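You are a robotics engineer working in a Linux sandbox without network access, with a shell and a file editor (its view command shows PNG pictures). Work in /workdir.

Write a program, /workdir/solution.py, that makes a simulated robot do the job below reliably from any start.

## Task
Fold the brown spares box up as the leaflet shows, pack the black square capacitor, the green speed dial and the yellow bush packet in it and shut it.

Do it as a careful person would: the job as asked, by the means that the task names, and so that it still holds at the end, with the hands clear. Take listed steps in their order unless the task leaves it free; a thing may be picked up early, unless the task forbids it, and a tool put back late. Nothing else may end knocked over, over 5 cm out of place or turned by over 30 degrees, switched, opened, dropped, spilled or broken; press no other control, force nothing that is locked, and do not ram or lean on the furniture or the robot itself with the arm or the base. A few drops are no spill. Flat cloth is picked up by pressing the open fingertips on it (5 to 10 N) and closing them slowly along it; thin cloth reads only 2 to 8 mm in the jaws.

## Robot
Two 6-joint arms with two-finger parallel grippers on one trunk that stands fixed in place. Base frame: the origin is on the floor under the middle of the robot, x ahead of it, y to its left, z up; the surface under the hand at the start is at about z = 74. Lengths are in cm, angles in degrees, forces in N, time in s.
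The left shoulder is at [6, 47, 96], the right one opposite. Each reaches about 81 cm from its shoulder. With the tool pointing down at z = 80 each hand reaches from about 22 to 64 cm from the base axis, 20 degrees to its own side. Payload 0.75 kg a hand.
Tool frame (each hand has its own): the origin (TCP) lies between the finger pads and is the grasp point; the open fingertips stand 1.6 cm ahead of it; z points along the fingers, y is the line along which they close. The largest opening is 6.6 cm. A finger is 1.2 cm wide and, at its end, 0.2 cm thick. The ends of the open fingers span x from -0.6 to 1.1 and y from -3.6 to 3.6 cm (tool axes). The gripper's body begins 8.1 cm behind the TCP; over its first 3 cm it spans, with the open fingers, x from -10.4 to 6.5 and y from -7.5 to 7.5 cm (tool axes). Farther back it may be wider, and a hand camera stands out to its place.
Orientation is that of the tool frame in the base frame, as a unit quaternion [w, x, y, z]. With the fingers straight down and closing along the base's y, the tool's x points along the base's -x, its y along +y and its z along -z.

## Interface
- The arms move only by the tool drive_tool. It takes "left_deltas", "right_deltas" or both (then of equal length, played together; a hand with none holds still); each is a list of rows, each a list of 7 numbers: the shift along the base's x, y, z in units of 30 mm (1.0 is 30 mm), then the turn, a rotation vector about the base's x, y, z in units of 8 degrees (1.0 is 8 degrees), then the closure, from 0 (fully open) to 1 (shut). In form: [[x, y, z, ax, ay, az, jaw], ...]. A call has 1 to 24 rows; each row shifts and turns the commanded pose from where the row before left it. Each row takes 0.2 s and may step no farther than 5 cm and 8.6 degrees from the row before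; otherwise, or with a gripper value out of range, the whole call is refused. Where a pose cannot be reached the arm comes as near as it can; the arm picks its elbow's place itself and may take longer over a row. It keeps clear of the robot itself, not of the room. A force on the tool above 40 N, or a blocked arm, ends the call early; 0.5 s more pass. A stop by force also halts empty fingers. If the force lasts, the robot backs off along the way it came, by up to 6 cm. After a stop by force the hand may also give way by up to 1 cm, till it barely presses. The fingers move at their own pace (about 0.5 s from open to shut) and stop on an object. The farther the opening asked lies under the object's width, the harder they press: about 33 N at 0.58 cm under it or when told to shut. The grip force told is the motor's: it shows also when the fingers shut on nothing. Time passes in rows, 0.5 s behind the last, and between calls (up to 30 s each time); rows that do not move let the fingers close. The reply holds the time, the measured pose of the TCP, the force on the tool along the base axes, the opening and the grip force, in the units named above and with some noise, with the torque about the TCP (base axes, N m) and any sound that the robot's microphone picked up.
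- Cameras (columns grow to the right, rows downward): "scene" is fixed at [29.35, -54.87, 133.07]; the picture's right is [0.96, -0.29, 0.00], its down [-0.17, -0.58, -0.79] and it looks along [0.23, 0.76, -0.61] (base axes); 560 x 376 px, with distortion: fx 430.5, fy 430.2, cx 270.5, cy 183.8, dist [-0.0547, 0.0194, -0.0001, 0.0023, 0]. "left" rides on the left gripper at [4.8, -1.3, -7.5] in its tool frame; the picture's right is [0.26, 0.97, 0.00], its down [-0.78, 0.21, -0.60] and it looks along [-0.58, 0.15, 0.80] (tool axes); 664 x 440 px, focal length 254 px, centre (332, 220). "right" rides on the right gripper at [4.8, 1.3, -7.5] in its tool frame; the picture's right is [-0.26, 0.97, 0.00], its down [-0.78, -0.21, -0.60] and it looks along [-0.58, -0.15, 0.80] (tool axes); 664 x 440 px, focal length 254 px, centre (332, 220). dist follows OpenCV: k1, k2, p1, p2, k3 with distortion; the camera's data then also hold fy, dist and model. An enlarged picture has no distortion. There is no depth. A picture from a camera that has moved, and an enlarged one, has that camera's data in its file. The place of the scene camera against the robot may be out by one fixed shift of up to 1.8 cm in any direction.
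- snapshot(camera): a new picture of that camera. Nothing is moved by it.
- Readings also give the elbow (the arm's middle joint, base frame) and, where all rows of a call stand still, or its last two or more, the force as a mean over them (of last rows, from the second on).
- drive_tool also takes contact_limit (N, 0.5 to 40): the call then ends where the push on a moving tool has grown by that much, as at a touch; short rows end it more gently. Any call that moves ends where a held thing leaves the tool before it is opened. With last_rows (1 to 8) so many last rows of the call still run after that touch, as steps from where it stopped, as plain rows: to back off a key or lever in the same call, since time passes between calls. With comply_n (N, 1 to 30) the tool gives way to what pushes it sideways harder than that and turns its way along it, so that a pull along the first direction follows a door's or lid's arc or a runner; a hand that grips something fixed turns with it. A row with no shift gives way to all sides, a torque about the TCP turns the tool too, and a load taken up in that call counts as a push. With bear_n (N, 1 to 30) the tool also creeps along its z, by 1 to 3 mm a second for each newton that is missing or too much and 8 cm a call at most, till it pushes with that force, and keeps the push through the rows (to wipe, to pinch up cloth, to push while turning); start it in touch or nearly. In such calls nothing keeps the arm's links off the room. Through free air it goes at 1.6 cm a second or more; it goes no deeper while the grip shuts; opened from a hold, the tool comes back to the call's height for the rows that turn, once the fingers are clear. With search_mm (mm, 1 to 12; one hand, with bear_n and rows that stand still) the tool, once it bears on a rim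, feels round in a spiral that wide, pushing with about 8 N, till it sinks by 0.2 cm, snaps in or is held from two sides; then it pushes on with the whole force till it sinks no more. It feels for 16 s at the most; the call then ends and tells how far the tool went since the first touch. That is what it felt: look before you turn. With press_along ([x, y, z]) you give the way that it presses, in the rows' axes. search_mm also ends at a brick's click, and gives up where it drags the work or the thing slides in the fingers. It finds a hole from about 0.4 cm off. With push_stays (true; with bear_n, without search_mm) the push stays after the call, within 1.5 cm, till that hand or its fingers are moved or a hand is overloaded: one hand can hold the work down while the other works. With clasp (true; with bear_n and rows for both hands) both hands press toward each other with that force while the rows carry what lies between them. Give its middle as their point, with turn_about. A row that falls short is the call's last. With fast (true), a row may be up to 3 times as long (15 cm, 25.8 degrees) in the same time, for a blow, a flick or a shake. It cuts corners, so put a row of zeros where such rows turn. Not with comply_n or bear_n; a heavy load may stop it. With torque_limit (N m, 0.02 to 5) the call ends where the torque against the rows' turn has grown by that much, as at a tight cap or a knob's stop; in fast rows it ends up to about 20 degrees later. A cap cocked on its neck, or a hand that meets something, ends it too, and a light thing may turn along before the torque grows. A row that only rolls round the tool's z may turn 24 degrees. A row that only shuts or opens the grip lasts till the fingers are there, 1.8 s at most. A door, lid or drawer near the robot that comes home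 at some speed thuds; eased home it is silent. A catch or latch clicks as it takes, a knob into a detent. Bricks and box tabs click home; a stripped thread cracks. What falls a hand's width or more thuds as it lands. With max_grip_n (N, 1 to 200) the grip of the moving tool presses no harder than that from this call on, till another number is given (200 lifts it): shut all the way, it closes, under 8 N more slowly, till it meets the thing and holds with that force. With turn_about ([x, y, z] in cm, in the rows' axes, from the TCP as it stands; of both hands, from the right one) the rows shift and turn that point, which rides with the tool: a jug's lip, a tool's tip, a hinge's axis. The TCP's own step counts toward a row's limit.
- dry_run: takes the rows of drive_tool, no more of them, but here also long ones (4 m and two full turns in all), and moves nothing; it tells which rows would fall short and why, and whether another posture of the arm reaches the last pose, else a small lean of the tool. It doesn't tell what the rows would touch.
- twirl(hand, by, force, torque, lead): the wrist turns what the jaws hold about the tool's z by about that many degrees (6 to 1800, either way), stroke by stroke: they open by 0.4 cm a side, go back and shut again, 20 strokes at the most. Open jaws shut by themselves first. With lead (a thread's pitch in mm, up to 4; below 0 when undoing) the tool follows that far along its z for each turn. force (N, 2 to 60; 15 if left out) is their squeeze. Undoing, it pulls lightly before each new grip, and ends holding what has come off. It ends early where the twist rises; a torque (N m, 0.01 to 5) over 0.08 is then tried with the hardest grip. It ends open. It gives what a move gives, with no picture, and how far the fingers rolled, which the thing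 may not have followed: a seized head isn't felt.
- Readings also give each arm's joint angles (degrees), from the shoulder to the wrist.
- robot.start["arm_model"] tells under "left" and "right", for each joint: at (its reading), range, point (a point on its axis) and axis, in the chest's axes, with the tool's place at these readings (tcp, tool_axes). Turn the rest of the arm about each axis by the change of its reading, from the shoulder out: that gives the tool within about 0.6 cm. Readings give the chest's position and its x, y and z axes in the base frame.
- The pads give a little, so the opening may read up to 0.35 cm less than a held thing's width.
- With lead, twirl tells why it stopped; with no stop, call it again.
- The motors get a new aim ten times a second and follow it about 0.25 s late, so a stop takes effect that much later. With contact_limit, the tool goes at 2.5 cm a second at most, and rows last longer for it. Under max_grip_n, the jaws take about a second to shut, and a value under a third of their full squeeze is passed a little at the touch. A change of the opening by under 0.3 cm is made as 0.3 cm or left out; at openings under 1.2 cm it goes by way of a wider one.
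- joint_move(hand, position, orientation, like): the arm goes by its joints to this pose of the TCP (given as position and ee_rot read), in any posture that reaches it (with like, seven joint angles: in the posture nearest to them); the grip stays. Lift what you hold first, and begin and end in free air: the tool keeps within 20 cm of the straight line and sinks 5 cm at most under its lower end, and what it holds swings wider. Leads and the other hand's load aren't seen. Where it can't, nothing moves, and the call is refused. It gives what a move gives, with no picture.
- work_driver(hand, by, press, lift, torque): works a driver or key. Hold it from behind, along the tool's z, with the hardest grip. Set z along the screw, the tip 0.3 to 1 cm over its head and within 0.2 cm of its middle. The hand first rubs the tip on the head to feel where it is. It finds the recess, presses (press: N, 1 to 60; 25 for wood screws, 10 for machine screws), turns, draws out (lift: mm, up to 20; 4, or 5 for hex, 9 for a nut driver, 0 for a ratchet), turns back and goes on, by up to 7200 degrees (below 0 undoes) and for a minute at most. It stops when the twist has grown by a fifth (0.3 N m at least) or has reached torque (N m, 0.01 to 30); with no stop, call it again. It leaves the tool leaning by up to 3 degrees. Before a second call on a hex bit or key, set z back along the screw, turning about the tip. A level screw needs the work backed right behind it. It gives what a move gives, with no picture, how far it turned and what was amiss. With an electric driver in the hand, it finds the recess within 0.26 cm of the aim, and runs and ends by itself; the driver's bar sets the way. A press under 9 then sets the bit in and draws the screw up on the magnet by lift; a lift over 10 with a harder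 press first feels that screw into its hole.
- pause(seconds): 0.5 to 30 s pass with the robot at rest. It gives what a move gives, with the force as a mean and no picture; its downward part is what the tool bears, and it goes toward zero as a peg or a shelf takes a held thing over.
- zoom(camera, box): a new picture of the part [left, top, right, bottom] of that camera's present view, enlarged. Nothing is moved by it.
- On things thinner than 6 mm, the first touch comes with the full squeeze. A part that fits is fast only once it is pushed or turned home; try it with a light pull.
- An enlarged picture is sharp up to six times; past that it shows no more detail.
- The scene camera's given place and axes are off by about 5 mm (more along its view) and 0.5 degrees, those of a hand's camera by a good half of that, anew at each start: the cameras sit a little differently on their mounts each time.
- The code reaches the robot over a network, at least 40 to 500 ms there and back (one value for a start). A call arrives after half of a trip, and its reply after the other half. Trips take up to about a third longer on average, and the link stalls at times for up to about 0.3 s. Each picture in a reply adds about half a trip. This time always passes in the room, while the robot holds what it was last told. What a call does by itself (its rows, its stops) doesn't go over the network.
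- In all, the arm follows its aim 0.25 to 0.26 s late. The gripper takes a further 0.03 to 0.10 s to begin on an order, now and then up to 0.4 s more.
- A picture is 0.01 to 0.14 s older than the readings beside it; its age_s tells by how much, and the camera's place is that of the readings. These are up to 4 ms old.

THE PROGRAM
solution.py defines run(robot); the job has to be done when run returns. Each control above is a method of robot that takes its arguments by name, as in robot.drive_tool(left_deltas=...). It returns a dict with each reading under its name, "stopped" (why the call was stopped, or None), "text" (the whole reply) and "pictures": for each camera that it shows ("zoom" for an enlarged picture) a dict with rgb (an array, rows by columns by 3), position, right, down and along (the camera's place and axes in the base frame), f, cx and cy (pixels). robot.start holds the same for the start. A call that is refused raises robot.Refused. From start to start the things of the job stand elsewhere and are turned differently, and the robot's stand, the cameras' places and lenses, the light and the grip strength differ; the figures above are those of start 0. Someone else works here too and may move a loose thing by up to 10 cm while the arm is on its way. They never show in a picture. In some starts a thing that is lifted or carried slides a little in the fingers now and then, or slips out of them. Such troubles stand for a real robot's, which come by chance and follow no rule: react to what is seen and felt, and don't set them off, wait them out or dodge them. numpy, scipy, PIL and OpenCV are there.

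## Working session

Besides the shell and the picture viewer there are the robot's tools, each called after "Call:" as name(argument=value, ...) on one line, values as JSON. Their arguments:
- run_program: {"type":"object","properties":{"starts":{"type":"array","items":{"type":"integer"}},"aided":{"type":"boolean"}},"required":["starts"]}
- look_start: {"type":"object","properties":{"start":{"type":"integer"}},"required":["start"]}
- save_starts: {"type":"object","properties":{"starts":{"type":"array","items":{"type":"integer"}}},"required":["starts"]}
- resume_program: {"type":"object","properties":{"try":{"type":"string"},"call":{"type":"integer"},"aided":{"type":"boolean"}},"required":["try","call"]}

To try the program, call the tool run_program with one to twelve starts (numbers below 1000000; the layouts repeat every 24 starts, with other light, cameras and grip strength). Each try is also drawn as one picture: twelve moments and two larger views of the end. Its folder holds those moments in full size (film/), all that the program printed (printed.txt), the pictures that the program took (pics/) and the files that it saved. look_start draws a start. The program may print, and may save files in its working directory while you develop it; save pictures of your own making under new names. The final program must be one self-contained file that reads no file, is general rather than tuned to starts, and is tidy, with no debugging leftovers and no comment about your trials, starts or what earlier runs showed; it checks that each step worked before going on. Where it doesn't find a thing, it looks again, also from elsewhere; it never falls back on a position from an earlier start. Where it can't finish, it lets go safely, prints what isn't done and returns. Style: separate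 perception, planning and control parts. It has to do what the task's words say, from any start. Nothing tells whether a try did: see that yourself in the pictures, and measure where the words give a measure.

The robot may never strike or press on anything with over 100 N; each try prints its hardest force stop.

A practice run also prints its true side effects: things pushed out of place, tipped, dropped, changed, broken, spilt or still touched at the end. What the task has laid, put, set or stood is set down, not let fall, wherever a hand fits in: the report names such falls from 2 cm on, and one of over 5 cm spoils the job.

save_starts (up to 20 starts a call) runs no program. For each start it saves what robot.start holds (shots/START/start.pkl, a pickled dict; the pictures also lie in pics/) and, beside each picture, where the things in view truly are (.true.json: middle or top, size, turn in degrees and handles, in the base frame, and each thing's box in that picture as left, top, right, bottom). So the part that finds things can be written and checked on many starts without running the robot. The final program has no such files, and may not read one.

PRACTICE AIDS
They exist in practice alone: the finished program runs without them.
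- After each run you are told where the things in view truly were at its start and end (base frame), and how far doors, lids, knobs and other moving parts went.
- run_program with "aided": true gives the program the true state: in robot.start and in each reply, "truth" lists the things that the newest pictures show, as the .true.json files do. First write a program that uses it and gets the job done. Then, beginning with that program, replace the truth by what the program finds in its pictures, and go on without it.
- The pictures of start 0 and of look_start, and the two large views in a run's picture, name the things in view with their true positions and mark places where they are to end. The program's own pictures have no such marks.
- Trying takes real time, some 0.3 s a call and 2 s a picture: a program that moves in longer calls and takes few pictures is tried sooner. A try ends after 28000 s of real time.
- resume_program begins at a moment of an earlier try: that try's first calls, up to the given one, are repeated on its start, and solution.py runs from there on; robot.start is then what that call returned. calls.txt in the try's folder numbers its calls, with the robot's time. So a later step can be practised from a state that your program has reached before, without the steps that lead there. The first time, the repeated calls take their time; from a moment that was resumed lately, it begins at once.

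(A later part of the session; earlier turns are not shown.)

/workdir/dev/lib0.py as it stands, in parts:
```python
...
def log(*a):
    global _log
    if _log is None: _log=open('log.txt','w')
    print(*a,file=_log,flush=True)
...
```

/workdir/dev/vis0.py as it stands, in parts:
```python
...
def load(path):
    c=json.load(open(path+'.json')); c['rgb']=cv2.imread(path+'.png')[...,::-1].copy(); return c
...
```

```bash
cd /workdir/dev; cat see.py s1.py s2.py s3.py; cat L C; cat ../solution.py
```

```text
import cv2
from scipy.ndimage import gaussian_filter1d, uniform_filter1d
from plan import *

# ---------------------------------------------------------------- perception

NAMES = list(PANELS)
CREASES = NAMES[1:]
HUE_STEP = 0.075        # log(green / red) of card over that of wood


def _lineage(name):
    return [name] + _lineage(PANELS[name][0]) if name else []


def _edge_samples():
    """Points along all cuts, creases and slots of the flat blank: panel, place, direction."""
    lines = [(0, vec(s * 2.9, -7.36), vec(s * 6.1, -7.36)) for s in (1, -1)]
    for index, name in reversed(list(enumerate(NAMES))):
        outline = np.array(PANELS[name][3], float)
        lines += [(index, a, b) for a, b in zip(outline, np.roll(outline, -1, 0))]
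    panels, places, directions = [], np.zeros((0, 2)), []
    for index, a, b in lines:
        count = int(np.linalg.norm(b - a) / 0.8)
        children = [np.float32(panel[3]) for panel in PANELS.values() if panel[0] == NAMES[index]]
        for place in a + np.outer(np.arange(count) + 0.5, b - a) / max(count, 1):
            if all(cv2.pointPolygonTest(child, tuple(place), True) < -0.05 for child in children):
                panels.append(index)
                directions.append([*unit(b - a), 0])
                places = np.vstack([places, place])
    return np.array(panels), np.c_[places, np.full(len(places), CARD / 2)], np.array(directions)


EDGE_PANEL, EDGE_PLACE, EDGE_DIRECTION = _edge_samples()
EDGE_MOVED_BY = np.array([[crease in _lineage(name) for crease in CREASES] for name in NAMES])[EDGE_PANEL]


def _half_planes(outline):
    hull = cv2.convexHull(np.float32(outline))[:, 0].astype(float)
    along = np.roll(hull, -1, 0) - hull
    outward = along[:, ::-1] * (1, -1) / np.linalg.norm(along, axis=1)[:, None]
    return outward, (outward * hull).sum(1)


PANEL_BOUNDS = [_half_planes(panel[3]) for panel in PANELS.values()]


class Shape:
    """The box's edges, faces and creases in the base frame."""

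    def __init__(self, box):
        poses = panel_poses(box.angles).values()
        self.turns = np.array([box.axes @ R for R, _ in poses])
        self.shifts = np.array([box.at(*t) for _, t in poses])
        self.points = np.einsum('nij,nj->ni', self.turns[EDGE_PANEL], EDGE_PLACE) + self.shifts[EDGE_PANEL]
        self.directions = np.einsum('nij,nj->ni', self.turns[EDGE_PANEL], EDGE_DIRECTION)
        placed = list(zip(PANELS.values(), self.turns, self.shifts))
        self.faces = [np.c_[panel[3], np.full(len(panel[3]), CARD / 2)] @ R.T + t for panel, R, t in placed]
        self.pivots = np.array([R @ vec(*panel[1], CARD / 2) + t for panel, R, t in placed[1:]])
        self.hinges = np.array([R @ panel[2] for panel, R, _ in placed[1:]])

    def hidden_from(self, eye):
        """Which edge points lie behind another panel."""
        hidden = np.zeros(len(self.points), bool)
        for index, (R, t, (outward, bound)) in enumerate(zip(self.turns, self.shifts, PANEL_BOUNDS)):
            start, ends = (eye - t) @ R - UP * CARD / 2, (self.points - t) @ R - UP * CARD / 2
            behind = (ends[:, 2] * np.sign(start[2]) < -0.1) & (EDGE_PANEL != index)
            hits = start + (ends[behind] - start) * (start[2] / (start[2] - ends[behind, 2]))[:, None]
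            hidden[behind] |= (hits[:, :2] @ outward.T < bound + 0.1).all(1)
        return hidden


def finger_hulls(width):
    """Convex pieces that enclose the fingers, in the tool frame."""
    sections = ((2.0, 0.9, 0.5), (-3.0, 2.7, 2.3)), ((-2.4, 2.7, 5.5), (-5.0, 3.2, 6.0))
    return [np.array([(0.25 + a * half, s * (width / 2 + y), z) for z, half, back in piece for a in (1, -1) for y in (-0.3, back)])
            for piece in sections for s in (1, -1)]


class View:
    """A hand camera's picture, and where it is believed to have been taken from."""

    def __init__(self, picture, arm, others=()):
        self.side, self.rgb = arm.side, picture['rgb']
        self.focal, self.middle = picture['f'], vec(picture['cx'], picture['cy'])
        self.eye = vec(*picture['position'])
        self.axes = frame(picture['along'], picture['down'])
        logs = np.log(self.rgb.astype(np.float32) + 6)
        self.light, self.hue = logs.mean(2), logs[..., 1] - logs[..., 0]
        self.blue = cv2.GaussianBlur(logs[..., 2] - logs[..., 1], (0, 0), 1.2)
        self.clear = np.ones(self.light.shape, np.float32)
        for hull in finger_hulls(arm.opening):
            cv2.fillConvexPoly(self.clear, cv2.convexHull(self.project(hull @ arm.axes.T + arm.position)[0].astype(np.int32)), 0)
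        self.clear[[0, -1]] = self.clear[:, [0, -1]] = 0
        self.brown = (self.blue < -0.14) & (self.light > 4.2) & (self.clear > 0)

    def hue_counts(self):
        return np.histogram(cv2.GaussianBlur(self.hue, (0, 0), 2)[self.brown], 100, (-0.5, 0))[0]

    def tell_card(self, card_hue):
        """How much each pixel looks like card: 1 for card, 0 for anything else, a half where it is too dark to say."""
        hue = cv2.GaussianBlur(self.hue, (0, 0), 1.0) - card_hue
        card = np.interp(hue / HUE_STEP, (-0.85, -0.25, 0.6, 1.2), (0, 1, 1, 0)) * np.interp(self.blue, (-0.7, -0.55, -0.14, -0.08), (0, 1, 1, 0))
        lit = np.interp(self.light - np.median(self.light[self.brown]), (-0.9, -0.45), (0, 1)) * self.clear
        self.card = np.float32(0.5 + (card - 0.5) * lit)

    def project(self, points):
        """Pixels, and pixels per centimetre there."""
        local = (points - self.eye) @ self.axes
        scale = self.focal / np.maximum(local[..., 2], 0.5)
        return self.middle + local[..., :2] * scale[..., None], scale

    def ground(self, pixels, height=0.0):
        """Where the rays of these pixels meet the level at this height over the table."""
        rays = np.concatenate([(pixels - self.middle) / self.focal, np.ones_like(pixels[..., :1])], -1) @ self.axes.T
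        return self.eye + rays * ((TABLE_Z + height - self.eye[2]) / np.minimum(rays[..., 2:], -0.05))

    @staticmethod
    def sample(image, pixels, outside=0.0):
        grid = np.float32(pixels).reshape(len(pixels), -1, 2)
        return cv2.remap(image, grid, None, cv2.INTER_LINEAR, borderValue=outside).reshape(pixels.shape[:-1])

    def silhouette(self, shape):
        mask = np.zeros(self.light.shape, np.float32)
        for face in shape.faces:
            cv2.fillPoly(mask, [np.int32(self.project(face)[0] * 8)], 1, shift=3)
        return mask


class Sight:
    """The edge points of a shape that a view shows, with the direction across each in the picture."""

    def __init__(self, view, shape):
        self.view = view
        pixels, scale = view.project(shape.points)
        along = view.project(shape.points + shape.directions * 0.1)[0] - pixels
        length = np.linalg.norm(along, axis=1) + 1e-9
        shown = (view.sample(view.clear, pixels) > 0.99) & ~shape.hidden_from(view.eye) & (length > 0.02 * scale) & (scale < 60)
        self.index = np.flatnonzero(shown)
        self.pixels, self.scale = pixels[shown], scale[shown]
        self.along = (along / length[:, None])[shown]
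        self.across = self.along[:, ::-1] * (1, -1)
        self.weight = np.minimum(length / (0.1 * scale), 1)[shown]
        self.mask = view.silhouette(shape)

    def profiles(self, image, offsets, outside=0.0):
        """The image across each edge, at these offsets in centimetres."""
        steps = offsets[:, None, None] * self.across[:, None, None] + vec(-0.3, -0.1, 0.1, 0.3)[:, None] * self.along[:, None, None]
        return self.view.sample(image, self.pixels[:, None, None] + steps * self.scale[:, None, None, None], outside).mean(2)

    def outline_strength(self, reach):
        """Where, within reach of each outline point, card gives way to something else."""
        offsets = np.arange(-reach - 0.8, reach + 0.81, 0.1)
        polarity = self.profiles(self.mask, vec(-0.7, -0.35, 0.35, 0.7)) @ vec(0.5, 0.5, -0.5, -0.5)
        card = uniform_filter1d(self.profiles(self.view.card, offsets, 0.5), 7, axis=1)
        return offsets[8:-8], (card[:, 4:-12] - card[:, 12:-4]) * np.where(abs(polarity) > 0.7, np.sign(polarity), 0)[:, None]

    def edge_strength(self, reach):
        """Steps in hue or light, and dark lines, within reach of each edge point; about 1 for a plain edge."""
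        offsets = np.arange(-reach - 0.48, reach + 0.49, 0.06)
        light, hue = (self.profiles(image, offsets) for image in (self.view.light, self.view.hue))
        slope = lambda profile: gaussian_filter1d(profile, 2.0, order=1, axis=1) * 7
        line = np.maximum(gaussian_filter1d(light, 3.0, order=2, axis=1) - light * gaussian_filter1d(np.ones(1), 3.0, order=2), 0) * 35
        strength = np.sqrt((slope(hue) / HUE_STEP) ** 2 + (slope(light) / 0.3) ** 2 + (line / 0.2) ** 2)
        return offsets[8:-8], (strength * (self.profiles(self.view.clear, offsets).min(1) > 0.99)[:, None])[:, 8:-8]

    def matches(self, reach):
        """By how much each edge point is off across its edge, and how sure that is."""
        offsets, strength = self.outline_strength(reach) if reach > 0.6 else self.edge_strength(reach)
        peaks = np.zeros_like(strength)
        peaks[:, 1:-1] = strength[:, 1:-1] * ((strength[:, 1:-1] >= strength[:, 2:]) & (strength[:, 1:-1] >= strength[:, :-2]))
        best = (np.minimum(peaks, 1.5) * np.exp(-(offsets / reach) ** 2)).argmax(1)
        return offsets[best], np.clip(peaks[np.arange(len(best)), best] * 2 - 0.5, 0, 1) * self.weight

    def agreement(self):
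        """How well the picture bears the shape out: by its edges, and by the card within its outline."""
        if not len(self.index):
            return 0.0
        edges = (np.minimum(self.edge_strength(0.15)[1].max(1), 1) - 0.4) @ self.weight
        return edges + ((self.view.card - 0.5) * self.mask).sum() / np.median(self.scale) ** 2


def search(view, box, reach, spread):
    """Where within reach (cm) and spread (degrees) the box's outline covers most card: (score, x, y, yaw)."""
    cell, half = 0.4, int((38 + reach) / 0.4)
    grid = (np.indices((2 * half + 1,) * 2).transpose(2, 1, 0) - half) * cell + box.origin[:2]
    pixels, scale = view.project(np.dstack([grid, np.full(grid.shape[:2], TABLE_Z)]))
    card = np.float32((view.sample(view.card, pixels, 0.5) - 0.5) * np.minimum(scale / 5, 1))
    best = (-np.inf,)
    for yaw in box.yaw + np.arange(-spread, spread + 1, 2.5):
        mask = np.zeros((191, 191), np.float32)
        for face in Shape(Box(*box.origin[:2], yaw, box.angles)).faces:
            shadow = view.eye + (face - view.eye) * (view.eye[2] - TABLE_Z) / np.maximum(view.eye[2] - face[:, 2:], 2)
            cv2.fillPoly(mask, [np.int32(((shadow - box.origin)[:, :2] / cell + 95) * 8)], 1, shift=3)
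        scores = cv2.matchTemplate(card, mask - cv2.GaussianBlur(mask, (0, 0), 7) * 0.85, cv2.TM_CCORR) * cell ** 2
        _, score, _, place = cv2.minMaxLoc(scores)
        best = max(best, (score, *(box.origin[:2] + (vec(*place) - (half - 95)) * cell), yaw))
    return best
import pickle,json,glob,cv2,numpy as np
from vis0 import proj
from geom import *
def stats(pic,b):
    g=np.log(cv2.GaussianBlur(pic['rgb'].astype(np.float32),(0,0),1.5)+6); H=g[...,1]-g[...,0]; B=g[...,2]-g[...,1]; L=g.mean(2)
    R=turn(UP,b[2]); o=vec(b[0],b[1],74); rng=np.random.default_rng(0); out=[]
    for P in (np.c_[rng.uniform(-6,6,3000),rng.uniform(-14,28,3000),np.zeros(3000)]@R.T+o, np.c_[rng.uniform(58,66,3000),rng.uniform(-8,50,3000),np.full(3000,74)]):
        uv=proj(pic,P).round().astype(int); ok=(uv[:,0]>=0)&(uv[:,0]<664)&(uv[:,1]>=0)&(uv[:,1]<440); u,v=uv[ok].T
        k=(B[v,u]<-0.15); u,v=u[k],v[k]
        out+=[np.median(H[v,u]),np.std(H[v,u]),np.median(B[v,u]),np.median(L[v,u])] if len(u)>30 else [np.nan]*4
    return np.array(out+[np.median(L[330:380,30:60]),np.percentile(L[400:,:],99)])
np.set_printoptions(precision=2,suppress=True,linewidth=200)
A=[]
for k in range(24):
    d=pickle.load(open(f'/workdir/shots/{k}/start.pkl','rb'))
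    b=[t for f in glob.glob(f'/workdir/shots/{k}/pics/*.true.json') for t in json.load(open(f))['things'] if t['name']=='brown spares box'][0]
    for s in ('left','right'): A.append(stats(d['pictures'][s],(*b['centre'][:2],b['yaw'])))
A=np.array(A); print('cardH sd B L woodH sd B L finger'); print(np.nanpercentile(A,[0,10,50,90,100],axis=0)); print(np.nanpercentile(A[:,0]-A[:,4],[0,10,50,90,100]),np.nanpercentile(A[:,3]-A[:,8],[0,10,50,90,100]))
D,b=pickle.load(open('/workdir/runs/071_start13/D.pkl','rb'))
A=np.array([stats(d['pic'],b) for d in D[:22]]); print(np.nanpercentile(A,[0,10,50,90,100],axis=0))
import pickle,time,sys
from see import *
np.set_printoptions(precision=2,suppress=True,linewidth=200)
class A: pass
def mkview(d):
    a=A(); a.side,a.axes,a.position,a.opening=d['side'],d['R'],d['p'],d.get('w',6.6); return View(d['pic'],a)
def draw(v,box,S=1):
    im=(v.rgb*(0.5+0.5*v.clear[...,None])).astype(np.uint8); im=cv2.resize(im,None,fx=S,fy=S,interpolation=cv2.INTER_CUBIC); s=Sight(v,Shape(box))
    if len(s.index):
        o,w=s.matches(0.3)
        for p,k in zip(s.pixels,w/s.weight): cv2.circle(im,tuple(np.int32((p+0.5)*S)),1,(0,255,0) if k>0.5 else (255,0,0),-1)
    return im
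def save(ims,cols):
    ims=ims+[ims[0]*0]*(-len(ims)%cols); cv2.imwrite('m.png',np.vstack([np.hstack(ims[i:i+cols]) for i in range(0,len(ims),cols)])[...,::-1])
def camfit(v,box):
    eye0,axes0=v.eye.copy(),v.axes.copy()
    sc,x,y,yaw=search(v,box,5,7.5)
    R=turn(UP,box.yaw-yaw); v.eye=box.origin+R@(v.eye-vec(x,y,TABLE_Z)); v.axes=R@v.axes
    sh=Shape(box)
    for reach in (2,2,1.5,1,1,0.8,0.5,0.5,0.3,0.3):
        s=Sight(v,sh); off,w=s.matches(reach)
        P=sh.points[s.index]-v.eye; loc=P@v.axes
        g=np.c_[s.across,-(s.across*loc[:,:2]).sum(1)/loc[:,2]]@v.axes.T
        J=np.c_[-g,-np.cross(P,g)]
        e=np.r_[v.eye-eye0,rotvec(v.axes@axes0.T)]; prior=np.diag(1/vec(2,2,2,.1,.1,.1)**2); d=np.zeros(6)
        for _ in range(4):
            W=w/(1+((off-J@d)/(0.35*reach))**2)**2/0.3**2
            H=J.T@(J*W[:,None]); d=np.linalg.solve(H+prior,J.T@(W*off)-prior@e)
        v.eye=v.eye+d[:3]; v.axes=rotation(d[3:])@v.axes
    return np.r_[v.eye-eye0,rotvec(v.axes@axes0.T)],H,(w*(abs(off)<0.2)).sum()/s.weight.sum(),len(w),eye0
if __name__=='__main__':
    out={}
    for run in ('071_start13','071_start15'):
        D,b=pickle.load(open(f'/workdir/runs/{run}/D.pkl','rb')); box=Box(*b); ims=[]
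        V=[mkview(d) for d in D]
        for side in ('left','right'):
            h=gaussian_filter1d(sum(v.hue_counts() for v in V if v.side==side).astype(float),2); c=-0.5+0.005*((h[15:]*h[:-15]).argmax()+15.5); print(side,c)
            for v,d in zip(V,D):
                if v.side!=side: continue
                v.tell_card(c); t=time.time(); e,H,q,n,eye0=camfit(v,box); out.setdefault(run,[]).append((d['side'],d['q'],d['travel'],eye0,e,H,q,n,d['p'],d['R']))
                if run.endswith('13') and len(ims)%3==0: print(e[:3],np.degrees(e[3:]),'q%.2f n%d t%.2f'%(q,n,time.time()-t),d['q'].round())
                ims.append(draw(v,box)[:300])
        print(np.array([o[6] for o in out[run]]))
    pickle.dump(out,open('cal.pkl','wb')); save([ims[i] for i in (0,5,11,24,30,37)],2)
import pickle
from see import *
np.set_printoptions(precision=2,suppress=True,linewidth=200)
out=pickle.load(open('cal.pkl','rb'))
def skew(v): return np.cross(np.eye(3),v)
def basis(side,q,tr,eye,p,R,kinds):
    _,_,axes,piv=chain(side,q); J=np.vstack([np.cross(axes,eye-piv).T,axes.T]); B=[];S=[]
    if 'j' in kinds: B.append(J); S+=[np.radians(2)]*6
    if 'b' in kinds: B.append(np.block([[np.eye(3),-skew(eye-SHOULDER[side])],[np.zeros((3,3)),np.eye(3)]])); S+=[.5]*3+[np.radians(1)]*3
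    if 'c' in kinds: B.append(np.block([[R,np.zeros((3,3))],[np.zeros((3,3)),R]])); S+=[.3]*3+[np.radians(.4)]*3
    if 'g' in kinds:
        tau=np.cross(axes,p-R[:,2]*12-piv)@(-UP)/40; B.append((J*tau)[:,1:5]); S+=[np.radians(1.5)]*4
    if 't' in kinds: B.append(J*np.sign(tr)); S+=[np.radians(.5)]*6
    if 's' in kinds: B.append(J*np.radians(q-vec(45,15,100,0,60,0))); S+=[0.02]*6
    if 'l' in kinds: B.append(np.vstack([np.c_[unit(piv[2]-piv[1]),unit(piv[3]-piv[2])],np.zeros((3,2))])); S+=[.3]*2
    return np.hstack(B),np.array(S)
for run,O in out.items():
  for side in ('left','right'):
    o=[x for x in O if x[0]==side]
    for kinds in ('j','jc','jcb','jcg','jct','jcs','jcbg','jcbgt','jcbgts'):
        Bs=[basis(side,x[1],x[2],x[3],x[8],x[9],kinds) for x in o]; S=Bs[0][1]
        W=[np.linalg.inv(np.linalg.inv(x[5])+np.diag(vec(.1,.1,.1,.003,.003,.003)**2)) for x in o]
        def solve(idx): return np.linalg.solve(sum(Bs[i][0].T@W[i]@Bs[i][0] for i in idx)+np.diag(1/S**2),sum(Bs[i][0].T@W[i]@o[i][4] for i in idx))
        E=np.array([o[i][4]-Bs[i][0]@solve([k for k in range(len(o)) if k!=i]) for i in range(len(o))])
        th=solve(range(len(o)))
        print(run[-2:],side[0],kinds.ljust(7),'pos',E[:,:3].std(0),'rot',np.degrees(E[:,3:].std(0)), np.degrees(th[:6]) if kinds in('jc','jcbgt') else '', np.r_[th[6:9],np.degrees(th[9:12]),th[12:15],np.degrees(th[15:])] if kinds=='jcbgt' else '')
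    print('raw',np.sqrt((np.array([x[4] for x in o])**2).mean(0))*vec(1,1,1,57.3,57.3,57.3),'meas sd',np.median([np.sqrt(np.diag(np.linalg.inv(x[5]))) for x in o],0)*vec(1,1,1,57.3,57.3,57.3))
#!/bin/bash
# L [n] : logs of the last n runs
cd /workdir; for d in $(ls -d runs/*|tail -${1:-1}); do echo "## $d"; cut -c1-${2:-220} $d/log.txt; grep -A12 Traceback $d/printed.txt | tail -4; done
#!/bin/bash
# C run time : calls near that time
grep -n "" /workdir/runs/$1/calls.txt | awk -v t=$2 '{l=$0; if (match(l,/[0-9.]+ s/)) {v=substr(l,RSTART,RLENGTH-2)+0; if (v>t-2 && v<t+2) print substr(l,index(l,":")+1)}}'
import sys; sys.path.insert(0,'/workdir/dev')
from job import *
def run(robot):
    j=s=Job(robot); h=j.hands; box=j.box
    rng=np.random.default_rng(1); D=[]
    s.park()
    for side in ('left','right'):
        arm=h.arms[side]; other=h.other(arm)
        h.swing({other:(vec(32,34 if side=='right' else -34,102),lean(5,0),0,OPEN)})
        n=0
        while n<22:
            target=box.at(rng.uniform(-5,5),rng.uniform(-8,20))
            reach=target-SHOULDER[side]; az=np.degrees(np.arctan2(reach[1],reach[0]))
            axes=lean(rng.uniform(0,50),az+rng.uniform(-70,70),rng.uniform(-140,140))
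            sight=axes@vec(-sind(12),0,cosd(12))
            cam=target-sight*rng.uniform(24,38)
            p=cam-axes@vec(4.8,0,-7.5)+axes@fingertip(0,OPEN)
            st=Stance(side,0,[Step(p,axes,OPEN)],box.rims())
            if st.ease<1 or p[2]<86: continue
            q=inverse(side,p-axes@fingertip(0,OPEN),axes)
            if min(forward(side,arm.aim+(q-arm.aim)*t)[0][2] for t in np.linspace(0,1,9))<86: continue
            try: h.swing({arm:(p,axes,0,OPEN)})
            except Trouble as e: log(e); arm.restart(); continue
            r=robot.snapshot(camera=side); n+=1
            D.append(dict(side=side,pic=r['pictures'][side],q=arm.joints,travel=arm.travel,p=arm.position,R=arm.axes,reply={k:v for k,v in r.items() if k!='pictures'}))
        s.park(arm)
    pickle.dump((D,(*box.origin[:2],box.yaw)),open('D.pkl','wb'))
    log(D[0]['reply'].keys())
```

```bash
cd /workdir; ls runs | tail -30 | tr '\n' ' '; ls runs/060_start20 runs/060_start20/pics | head -40; cat dev/mont.py; cat dev/lib0.py | head -70; cat shots/3/pics/*left*.true.json | head -c 1500
```

```text
044_start20 045_start20 046_start20 047_start20 048_start20 049_start15 049_start20 050_start20 051_start20 052_start20 053_start20 054_start20 055_start20 056_start20 057_start20 058_start20 059_start20 060_start20 061_start20 062_start20 063_start20 064_start20 065_start20 066_start20 067_start20 068_start20 069_start20 070_start20 071_start13 071_start15 runs/060_start20:
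T.pkl
calls.txt
film
film.png
log.txt
pics
printed.txt
solution.py

runs/060_start20/pics:
656_right.json
656_right.png
657_scene.json
657_scene.png
664_scene.json
664_scene.png
670_scene.json
670_scene.png
671_left.json
671_left.png
672_right.json
672_right.png
681_scene.json
681_scene.png
701_scene.json
701_scene.png
702_left.json
702_left.png
722_scene.json
722_scene.png
723_left.json
723_left.png
736_scene.json
736_scene.png
737_left.json
737_left.png
738_right.json
738_right.png
747_scene.json
import sys
from PIL import Image, ImageDraw
def mont(files,cols,out='/workdir/dev/m.png',w=None,crop=None):
    ims=[Image.open(f).convert('RGB') for f in files]
    if crop: ims=[i.crop(crop) for i in ims]
    w=w or ims[0].size[0]; h=int(ims[0].size[1]*w/ims[0].size[0])
    o=Image.new('RGB',(w*cols,h*((len(ims)+cols-1)//cols)))
    for k,i in enumerate(ims):
        i=i.resize((w,h),Image.LANCZOS); ImageDraw.Draw(i).text((3,3),files[k].split('/')[-1][:-4],fill=(255,255,0)); o.paste(i,((k%cols)*w,(k//cols)*h))
    o.save(out)
if __name__=='__main__':
    mont(sys.argv[3:],int(sys.argv[1]),w=int(sys.argv[2]))
import numpy as np, pickle, sys, os, time
from scipy.spatial.transform import Rotation as Rot
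np.set_printoptions(precision=2,suppress=True,linewidth=200)
_log=None
def log(*a):
    global _log
    if _log is None: _log=open('log.txt','w')
    print(*a,file=_log,flush=True)
def q2R(q): return Rot.from_quat([q[1],q[2],q[3],q[0]]).as_matrix()
def unit(v): v=np.asarray(v,float); return v/np.linalg.norm(v)
def frame(z,y):
    z=unit(z); y=np.asarray(y,float); y=unit(y-z*(y@z)); return np.column_stack([np.cross(y,z),y,z])
def rot(ax,deg): return Rot.from_rotvec(unit(ax)*np.radians(deg)).as_matrix()
SH={'left side':'LS','right side':'RS','left front ear':'LFE','right front ear':'RFE','left back ear':'LBE','right back ear':'RBE','front wall':'FW','wall top':'WT','inner wall':'IW','back wall':'BW','lid':'LID','lid flap':'FL','left lid wing':'LW','right lid wing':'RW'}
def tstr(r):
    o=[]
    for t in r.get('truth',[]):
        n=t['name']
        if n=='brown spares box': o.insert(0,f"box{t['centre']} y{t['yaw']} t{t['tilt']}")
        elif n[17:] in SH and abs(t['now'])>0.5: o.append(f"{SH[n[17:]]}={t['now']:.0f}")
    return ' '.join(o)
def boxframe(r):
    T={t['name']:t for t in r['truth']}
    b=T['brown spares box']; o=np.array(b['centre']); o[2]=74
    return o,rot([0,0,1],b['yaw'])
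class Bot:
    def __init__(s,robot,prev=None):
        s.r=robot; s.last=robot.start; s.n=0
        s.cmd={h:(np.array(s.last[h+'_position']),q2R(s.last[h+'_ee_rot'])) for h in('left','right')}
        s.jaw={h:max(0,1-s.last[h+'_width']/6.6) for h in('left','right')}
        s.hist={}
        if prev:
            H=pickle.load(open(f'/workdir/runs/{prev}/state.pkl','rb')); t=s.last['time']
            k=max(k for k in H if k<=t+0.01); s.hist={a:b for a,b in H.items() if a<=k}; s.cmd,s.jaw=dict(H[k][0]),dict(H[k][1])
    def save(s):
        s.hist[s.last['time']]=(dict(s.cmd),dict(s.jaw)); pickle.dump(s.hist,open('state.pkl','wb'))
    def pose(s,h): return np.array(s.last[h+'_position']),q2R(s.last[h+'_ee_rot'])
    def rows(s,h,p,R,jaw,step=2.5,astep=7,tip=(0,0,0)):
        p0,R0=s.cmd[h]; tip=np.array(tip,float)
        if R is None: R=R0
        a=p0+R0@tip
        if p is None: p=a
        d=np.asarray(p)-a; rv=Rot.from_matrix(R@R0.T).as_rotvec()
        n=int(max(1,np.ceil(np.linalg.norm(d)/step),np.ceil(np.degrees(np.linalg.norm(rv))/astep)))
        if jaw is not None: s.jaw[h]=jaw
        rows=[]; q=p0
        for i in range(1,n+1):
            Ri=Rot.from_rotvec(rv*i/n).as_matrix()@R0; qi=a+d*i/n-Ri@tip
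            rows.append(list(map(float,[*((qi-q)/3),*(np.degrees(rv)/n/8),s.jaw[h]]))); q=qi
        s.cmd[h]=(q,R)
        return rows
    def go(s,h,p=None,R=None,jaw=None,step=2.5,astep=7,tip=(0,0,0),**kw):
        rows=s.rows(h,p,R,jaw,step,astep,tip)
        for i in range(0,len(rows),24):
            s.last=s.r.drive_tool(**{h+'_deltas':rows[i:i+24]},**kw)
            if s.last['stopped']: log('STOP',s.last['stopped']); break
        s.save(); s.show(h,tip)
        return s.last
    def show(s,h,tip=(0,0,0)):
        pm,Rm=s.pose(h); pc,Rc=s.cmd[h]; tip=np.array(tip,float)
        log(h[0],'t',s.last['time'],'tip',pm+Rm@tip,'err',(pm+Rm@tip-pc-Rc@tip),np.degrees(Rot.from_matrix(Rm@Rc.T).as_rotvec()).round(1),'F',s.last[h+'_wrist_force'],'w',s.last[h+'_width'],'|',tstr(s.last), s.last.get('sound',''))
    def snap(s,c):
        r=s.r.snapshot(camera=c); log('  snap',c,tstr(r)); return r
{"time_s": 0.0, "things": [{"name": "brown spares box", "centre": [36.0, 3.7, 74.1], "size": [16.3, 16.3, 0.3], "yaw": 11.0, "tilt": 0, "foot_top_z": [74.0, 74.3], "box": [84, 0, 164, 11]}, {"name": "black square capacitor", "centre": [59.9, -1.2, 74.9], "size": [5.6, 3.0, 1.9], "yaw": 38.0, "tilt": 0, "foot_top_z": [74.0, 75.9], "box": [34, 97, 88, 142]}, {"name": "brown spares box inside", "top": [36.0, 3.9, 74.3], "size": [13.6, 12.6], "yaw": 11.0}, {"name": "green speed dial", "centre": [58.4, 29.7, 74.9], "size": [4.0, 4.0, 1.9], "yaw": 133.0, "tilt": 0, "foot_top_z": [74.0, 75.9], "box": [265, 157, 290, 182]}, {"name": "yellow bush packet", "centre": [55.1, 17.4, 74.9], "size": [5.0, 3.2, 1.8], "yaw": 53.0, "tilt": 0, "foot_top_z": [74.0, 75.8], "box": [174, 105, 220, 149]}, {"name": "brown spares box front wall", "centre": [38.1, -6.9, 74.1], "moves": "turns", "axis": [-0.98,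 -0.19, 0.0], "pivot": [37.6, -4.3, 74.1], "now": -0.0, "shut_open": [90.0, 0.0]}, {"name": "brown spares box wall top", "centre": [38.7, -9.9, 74.1], "moves": "turns", "axis": [-0.98, -0.19, 0.0], "pivot": [38.6, -9.5, 74.1], "now": -0.0, "shut_open": [90.0, 0.0]}, {"name": "brown spares box inner wall", "centre": [39.2, -12.8, 74.1], "handles": [[39.6, -14.5, 74.1]], "moves": "turns", "axis": [-0.98, -0.19, 0.0], "pivot": [38.7, -10.2, 74.1], "now": 0.0, "shut_open": [90.0, 0.0]}, {"name": "brown spares box left front ear", "centre": [27.5, -8.9, 74.1], "handles": [[29.0, -10.9, 74.1]], "moves": 
```

```bash
cd /workdir; cat runs/060_start20/solution.py; cat runs/059_start20/solution.py; cat runs/068_start20/solution.py; cat dev/t.py
```

```text
import sys; sys.path.insert(0,'/workdir/dev')
from job import *
def run(robot):
    j=s=Job(robot,'059_start20'); h=j.hands; l,r=j.left,j.right; box=j.box
    l.width=r.width=0; inward=box.axes@Y
    h.back_off({l:UP*4}); h.move(l,Step(l.tip+vec(0,12,4)))
    s.park(l)
    h.move(r,Step(width=2.0,rows=5),max_grip_n=200); h.show(r,'open')
    h.back_off({r:UP*1.5})
    h.move(r,Step(width=0,rows=8)); h.show(r,'shut'); s.look(); box=s.box
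    goal=Box(41,-5,0,box.angles)
    h.move(r,Step(goal.at(*box.local(r.tip)),goal.axes@box.axes.T@r.axes),pace=0.8); h.show(r,'carried')
    h.move(r,Step(width=2.5,rows=5)); h.back_off({r:UP*7}); s.withdraw(r); s.park(); s.look(('scene','left','right'))
    for name in ('far wing','flap','near wing'):
        s.fold(name,dwell=10)
import sys; sys.path.insert(0,'/workdir/dev')
from job import *
def run(robot):
    j=s=Job(robot,'056_start20'); h=j.hands; l,r=j.left,j.right; box=j.box
    l.width=r.width=0; inward=box.axes@Y
    h.show(l,'start')
    h.move(r,Step(width=0.0,rows=4),max_grip_n=4)
    for y in (-8.3,-8.0,-7.7,-7.4):
        h.back_off({l:UP*1.5})
        h.settle(l,box.at(5.7,y,7.1),tolerance=0.1)
        h.land(l,3); h.show(l,f'landed{y}')
        for N in (12,20,26):
            h.bearing({l:l.rows_along([Step(push=-UP*N*0.6+inward*N*0.15,rows=8)],1)},N); h.show(l,'N%d'%N)
        if 'click' in h.reply['text']: break
    robot.snapshot(camera='left');robot.snapshot(camera='right')
import sys; sys.path.insert(0,'/workdir/dev')
from job import *
def run(robot):
    j=s=Job(robot,'067_start20'); h=j.hands; l,r=j.left,j.right; box=j.box
    s.close()
from plan import *
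import time,sys
T=dict(front=90,top=79,inner=100); S={'near side':89,'far side':89}; E={k:90 for k in CREASES if 'ear' in k.split()}
def ease(f,*a):
    try: r=f(*a)
    except Trouble: return -1
    r=[r] if isinstance(r,Stance) else r
    e=min(s.ease for s in r)
    if len(r)>1 and r[0].side!=r[1].side: e=min(e,(gap(r[0].balls,r[1].balls)-1.5)/3)
    if len(r)==3:
        b=a[0]; p=b.at(b.local(r[0].steps[-1].point)[0],0.8-HALF,1.5); c=Stance('right',r[0].finger,[Step(p,r[0].steps[-1].axes,1.5)],b.rims(WALLS),ready=p); e=min(e,(gap(c.balls,r[2].balls)-1.5)/3)
    return min(e,1.3)
def grid(title,xs,ys,tests):
    print(title,*[t[0] for t in tests])
    for y in ys: print(str(y).rjust(3),' | '.join(f'{x}: '+' '.join('%.1f'%ease(f,Box(x,y,0,A),*a) for _,A,f,*a in tests) for x in xs),flush=True)
if __name__=='__main__':
  if sys.argv[1]=='1':
    grid('P1',(33,35,37),(7,10,13),[('far',{},plan_fold,FOLDS['far side'],145),('inner',{'far side':87},plan_fold,FOLDS['inner'],60)])
    S2={'near side':86,'far side':86,'inner':20}; W=S2|E|{'front':50}
    grid('P2',(37,39,41,43),(1,4,7),[('near',{'far side':87,'inner':20},plan_fold,FOLDS['near side'],145)]+[(k,S2,plan_ear,k) for k in E]+[('pull',S2|E,plan_pull),('nudge n',W,plan_nudge,'near side',93),('f',W,plan_nudge,'far side',93),('roll',W,plan_roll)])
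  else:
    B=T|S|E; W={'near wing':95,'far wing':95,'flap':68}
    grid('P4',(35,38,41,43),(-8,-5,-2,1,4),[('fw',B,plan_fold,FOLDS['far wing'],170),('nw',B|{'far wing':95},plan_fold,FOLDS['near wing'],170),('flap',B|W|{'flap':0},plan_fold,FOLDS['flap'],125),('hold',B|W,plan_lid_hold),('lift',B|W,plan_lid_lift),('sweep',B|W,plan_lid_sweep),('tuck',B|W,plan_tuck)])
```

```bash
cd /workdir; p=runs/060_start20/pics; python dev/mont.py 2 664 $p/671_left.png $p/672_right.png $p/723_left.png $p/738_right.png
```

```text
(no output)
```

View /workdir/dev/m.png

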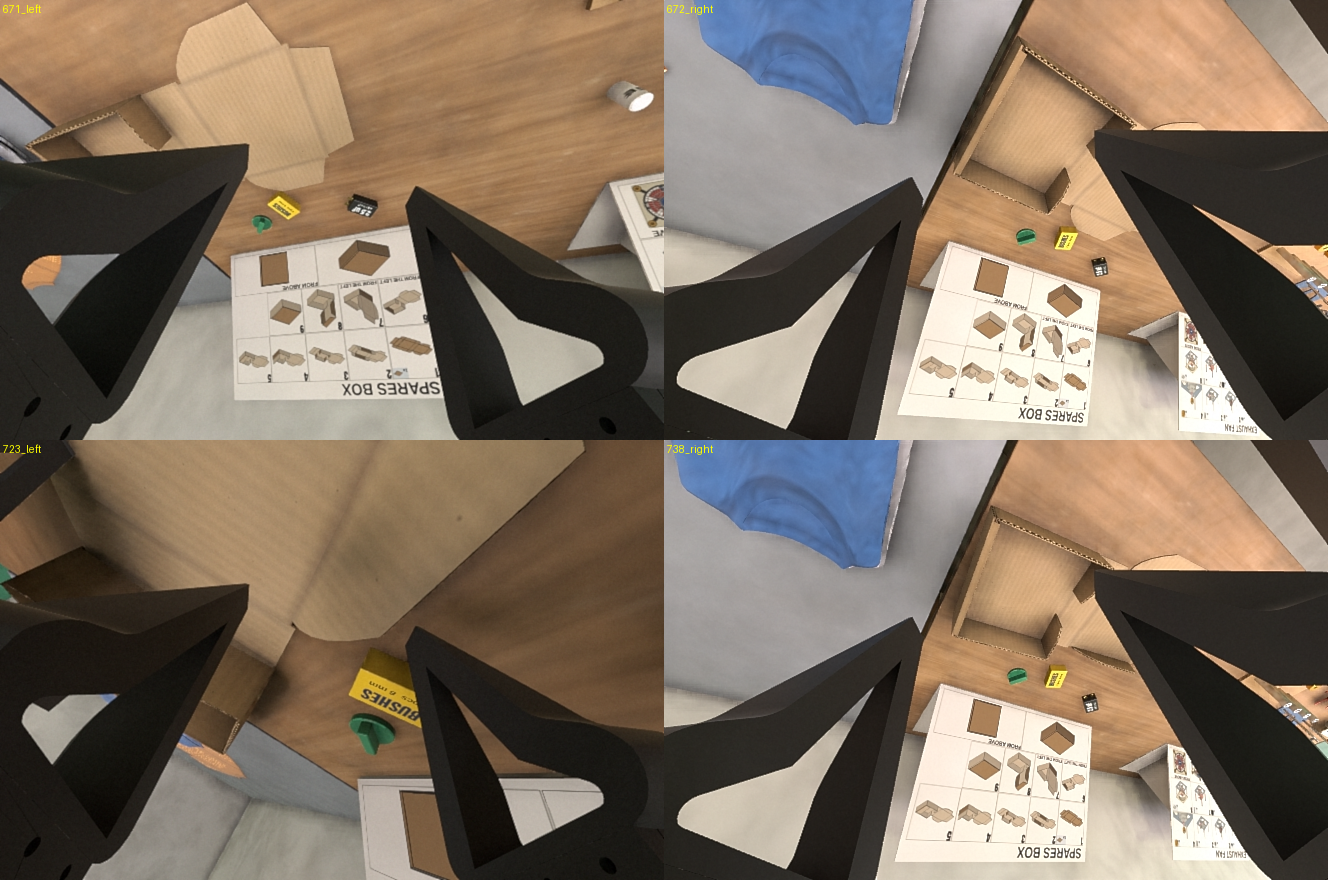

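```bash
cd /workdir; cat > dev/e.py <<'E'
import json,glob,cv2,numpy as np
rows=[]
for name in ('green speed dial','black square capacitor','yellow bush packet'):
    c=[]
    for f in glob.glob('shots/*/pics/*[tf].true.json'):
        for t in json.load(open(f))['things']:
            if t['name']==name and 'box' in t:
                l,tp,r,b=t['box']
                if l>10 and tp>10 and r<650 and b<300: c.append(((r-l)*(b-tp),f,t))
    c.sort(key=lambda x:-x[0]); ims=[]
    for _,f,t in c[:7]:
        im=cv2.imread(f.replace('.true.json','.png')); l,tp,r,b=t['box']; cx,cy=(l+r)//2,(tp+b)//2; h=max(r-l,b-tp)//2+8
        ims.append(cv2.resize(im[max(0,cy-h):cy+h,max(0,cx-h):cx+h],(190,190),interpolation=cv2.INTER_CUBIC)); print(f[6:9],t['size'],t['yaw'],end='; ')
    rows.append(np.hstack(ims+[ims[0]*0]*(7-len(ims)))); print()
cv2.imwrite('dev/m.png',np.vstack(rows))
for k in range(24):
    T={t['name']:t for f in glob.glob(f'shots/{k}/pics/*.true.json') for t in json.load(open(f))['things']}
    print(k,*[(*np.round(T[n]['centre'][:2]).astype(int).tolist(),int(T[n]['yaw'])) if n in T else None for n in ('brown spares box','black square capacitor','green speed dial','yellow bush packet')])
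E
python dev/e.py
```

```text
13/ [4.0, 4.0, 1.9] 56.0; 23/ [4.0, 4.0, 1.9] 21.0; 20/ [4.0, 4.0, 1.9] 142.0; 5/p [4.0, 4.0, 1.9] -29.0; 14/ [4.0, 4.0, 1.9] 21.0; 3/p [4.0, 4.0, 1.9] 133.0; 6/p [4.0, 4.0, 1.9] 5.0; 
3/p [5.6, 3.0, 1.9] 38.0; 23/ [5.6, 3.0, 1.9] 69.0; 12/ [5.6, 3.0, 1.9] 83.0; 21/ [5.6, 3.0, 1.9] 41.0; 20/ [5.6, 3.0, 1.9] -129.0; 2/p [5.6, 3.0, 1.9] 74.0; 3/p [5.6, 3.0, 1.9] 38.0; 
18/ [5.0, 3.2, 1.8] -152.0; 3/p [5.0, 3.2, 1.8] 53.0; 18/ [5.0, 3.2, 1.8] -152.0; 1/p [5.0, 3.2, 1.8] 177.0; 7/p [5.0, 3.2, 1.8] -132.0; 5/p [5.0, 3.2, 1.8] -21.0; 4/p [5.0, 3.2, 1.8] 103.0; 
0 (37, 3, -4) (59, 20, 47) (56, 27, 176) (60, 11, 162)
1 (39, 16, 21) (60, 16, -176) (61, 6, -134) (58, -8, 177)
2 (36, 4, 31) (56, 32, 74) (58, 0, -169) (54, 13, -157)
3 (36, 4, 11) (60, -1, 38) (58, 30, 133) (55, 17, 53)
4 (42, 11, 8) (63, 13, 89) (60, 22, 168) (61, -5, 103)
5 (36, 11, -15) (60, 15, 88) (52, -3, -29) (60, 27, -21)
6 (42, 6, -1) (63, 27, -14) (60, -1, 5) (64, -9, -128)
7 (40, 9, 38) (59, 19, 4) (62, -8, 129) (51, 27, -132)
8 (44, 17, -15) (68, 25, -136) (57, -10, 122) (63, 12, 49)
9 (41, 12, 18) (58, 25, -60) (62, 14, 118) (60, -6, 172)
10 (42, 16, -23) (65, 26, 84) (62, 10, -155) (63, -2, 51)
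11 (39, 8, 12) (61, 14, 157) (62, 25, -31) (59, -3, 77)
12 (40, 0, 10) (54, 21, 83) (59, 1, -56) (60, 27, -5)
13 (38, 10, -6) (58, 15, -168) (56, -5, 56) (61, 5, 3)
14 (36, 18, 22) (58, 23, 102) (57, 8, 21) (58, 15, 165)
15 (36, 14, -3) (60, 22, -24) (61, 14, 66) (59, 0, 102)
16 (39, 11, -8) (62, 28, 150) (62, 6, -37) (58, -2, 57)
17 (38, 1, -17) (60, 19, -89) (61, 27, -7) (60, 5, 73)
18 (36, 19, -17) (57, 13, 2) (62, 1, 131) (52, 1, -152)
19 (42, 6, -6) (61, 17, -112) (55, -13, -7) (62, 8, 84)
20 (32, 11, -4) (60, 26, -129) (60, 6, 142) (54, 14, 174)
21 (38, 3, 11) (51, 31, 41) (64, 12, 0) (58, -2, 59)
22 (41, 14, 16) (61, 18, 34) (63, 9, 169) (58, -2, -77)
23 (36, 17, 18) (58, 26, 69) (56, 3, 21) (57, -6, -121)
```

View /workdir/dev/m.png

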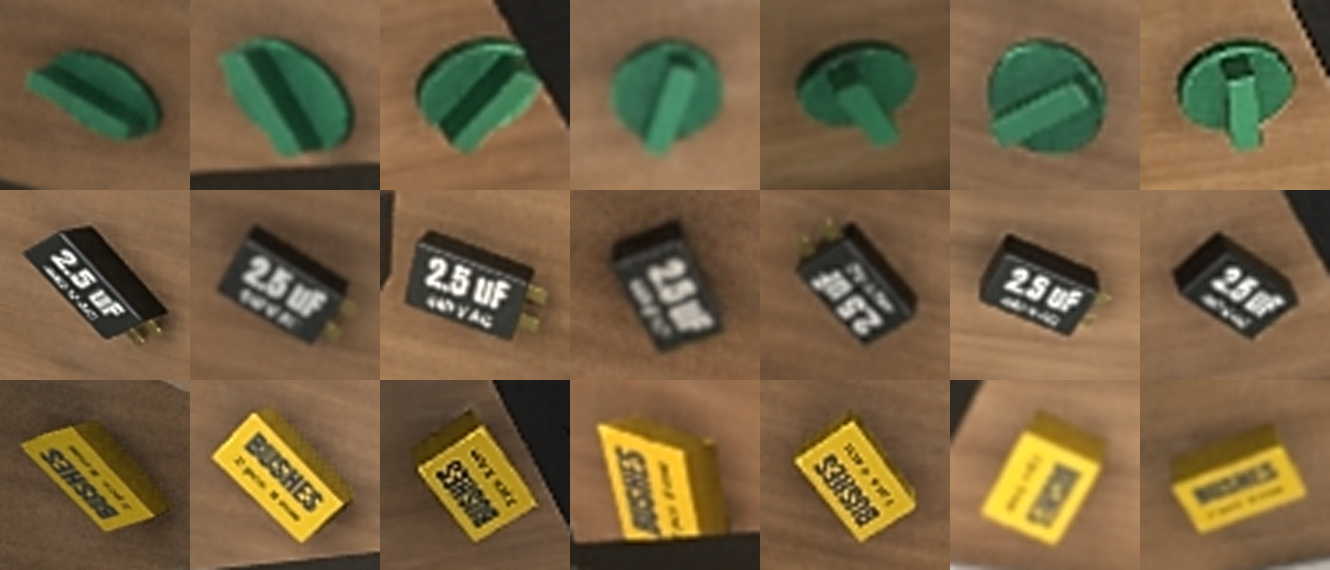

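```bash
cd /workdir
cat > dev/e.py <<'E'
import json,glob,cv2,numpy as np
fs=[f'shots/{k}/pics/'+f for k,f in ((1,'left'),(7,'right'),(13,'right'),(18,'right'),(10,'left'),(22,'right'))]
fs=[glob.glob(f.replace('pics/','pics/*')+'.png')[0] for f in fs]+['runs/060_start20/pics/723_left.png','runs/060_start20/pics/702_left.png',sorted(glob.glob('runs/059_start20/pics/*left.png'))[-1]]
ims=[]
for f in fs:
    im=cv2.imread(f); g=np.log(cv2.GaussianBlur(im[...,::-1].astype(np.float32),(0,0),1.2)+6); L=g.mean(2); W=g[...,0]-g[...,2]
    brown=(g[...,2]-g[...,1]<-0.14)&(L>4.2); ref=np.median(L[brown])
    dark=np.uint8((L<ref-0.55)&(W<0.38)); dark=cv2.morphologyEx(dark,cv2.MORPH_OPEN,np.ones((3,3))); dark=cv2.morphologyEx(dark,cv2.MORPH_CLOSE,cv2.getStructuringElement(2,(11,11))); dark=cv2.dilate(dark,np.ones((5,5)))
    im=(255*(im/255)**0.7).astype(np.uint8); im[dark>0,0]=160; ims.append(cv2.resize(im,(443,293),interpolation=cv2.INTER_AREA)); print(ref)
cv2.imwrite('dev/m.png',np.vstack([np.hstack(ims[i:i+3]) for i in (0,3,6)]))
E
python dev/e.py | tr '\n' ' '
```

```text
4.7631364 4.9050713 4.803702 4.8199964 4.8353753 4.992361 4.638651 4.7475424 4.7500815 
```

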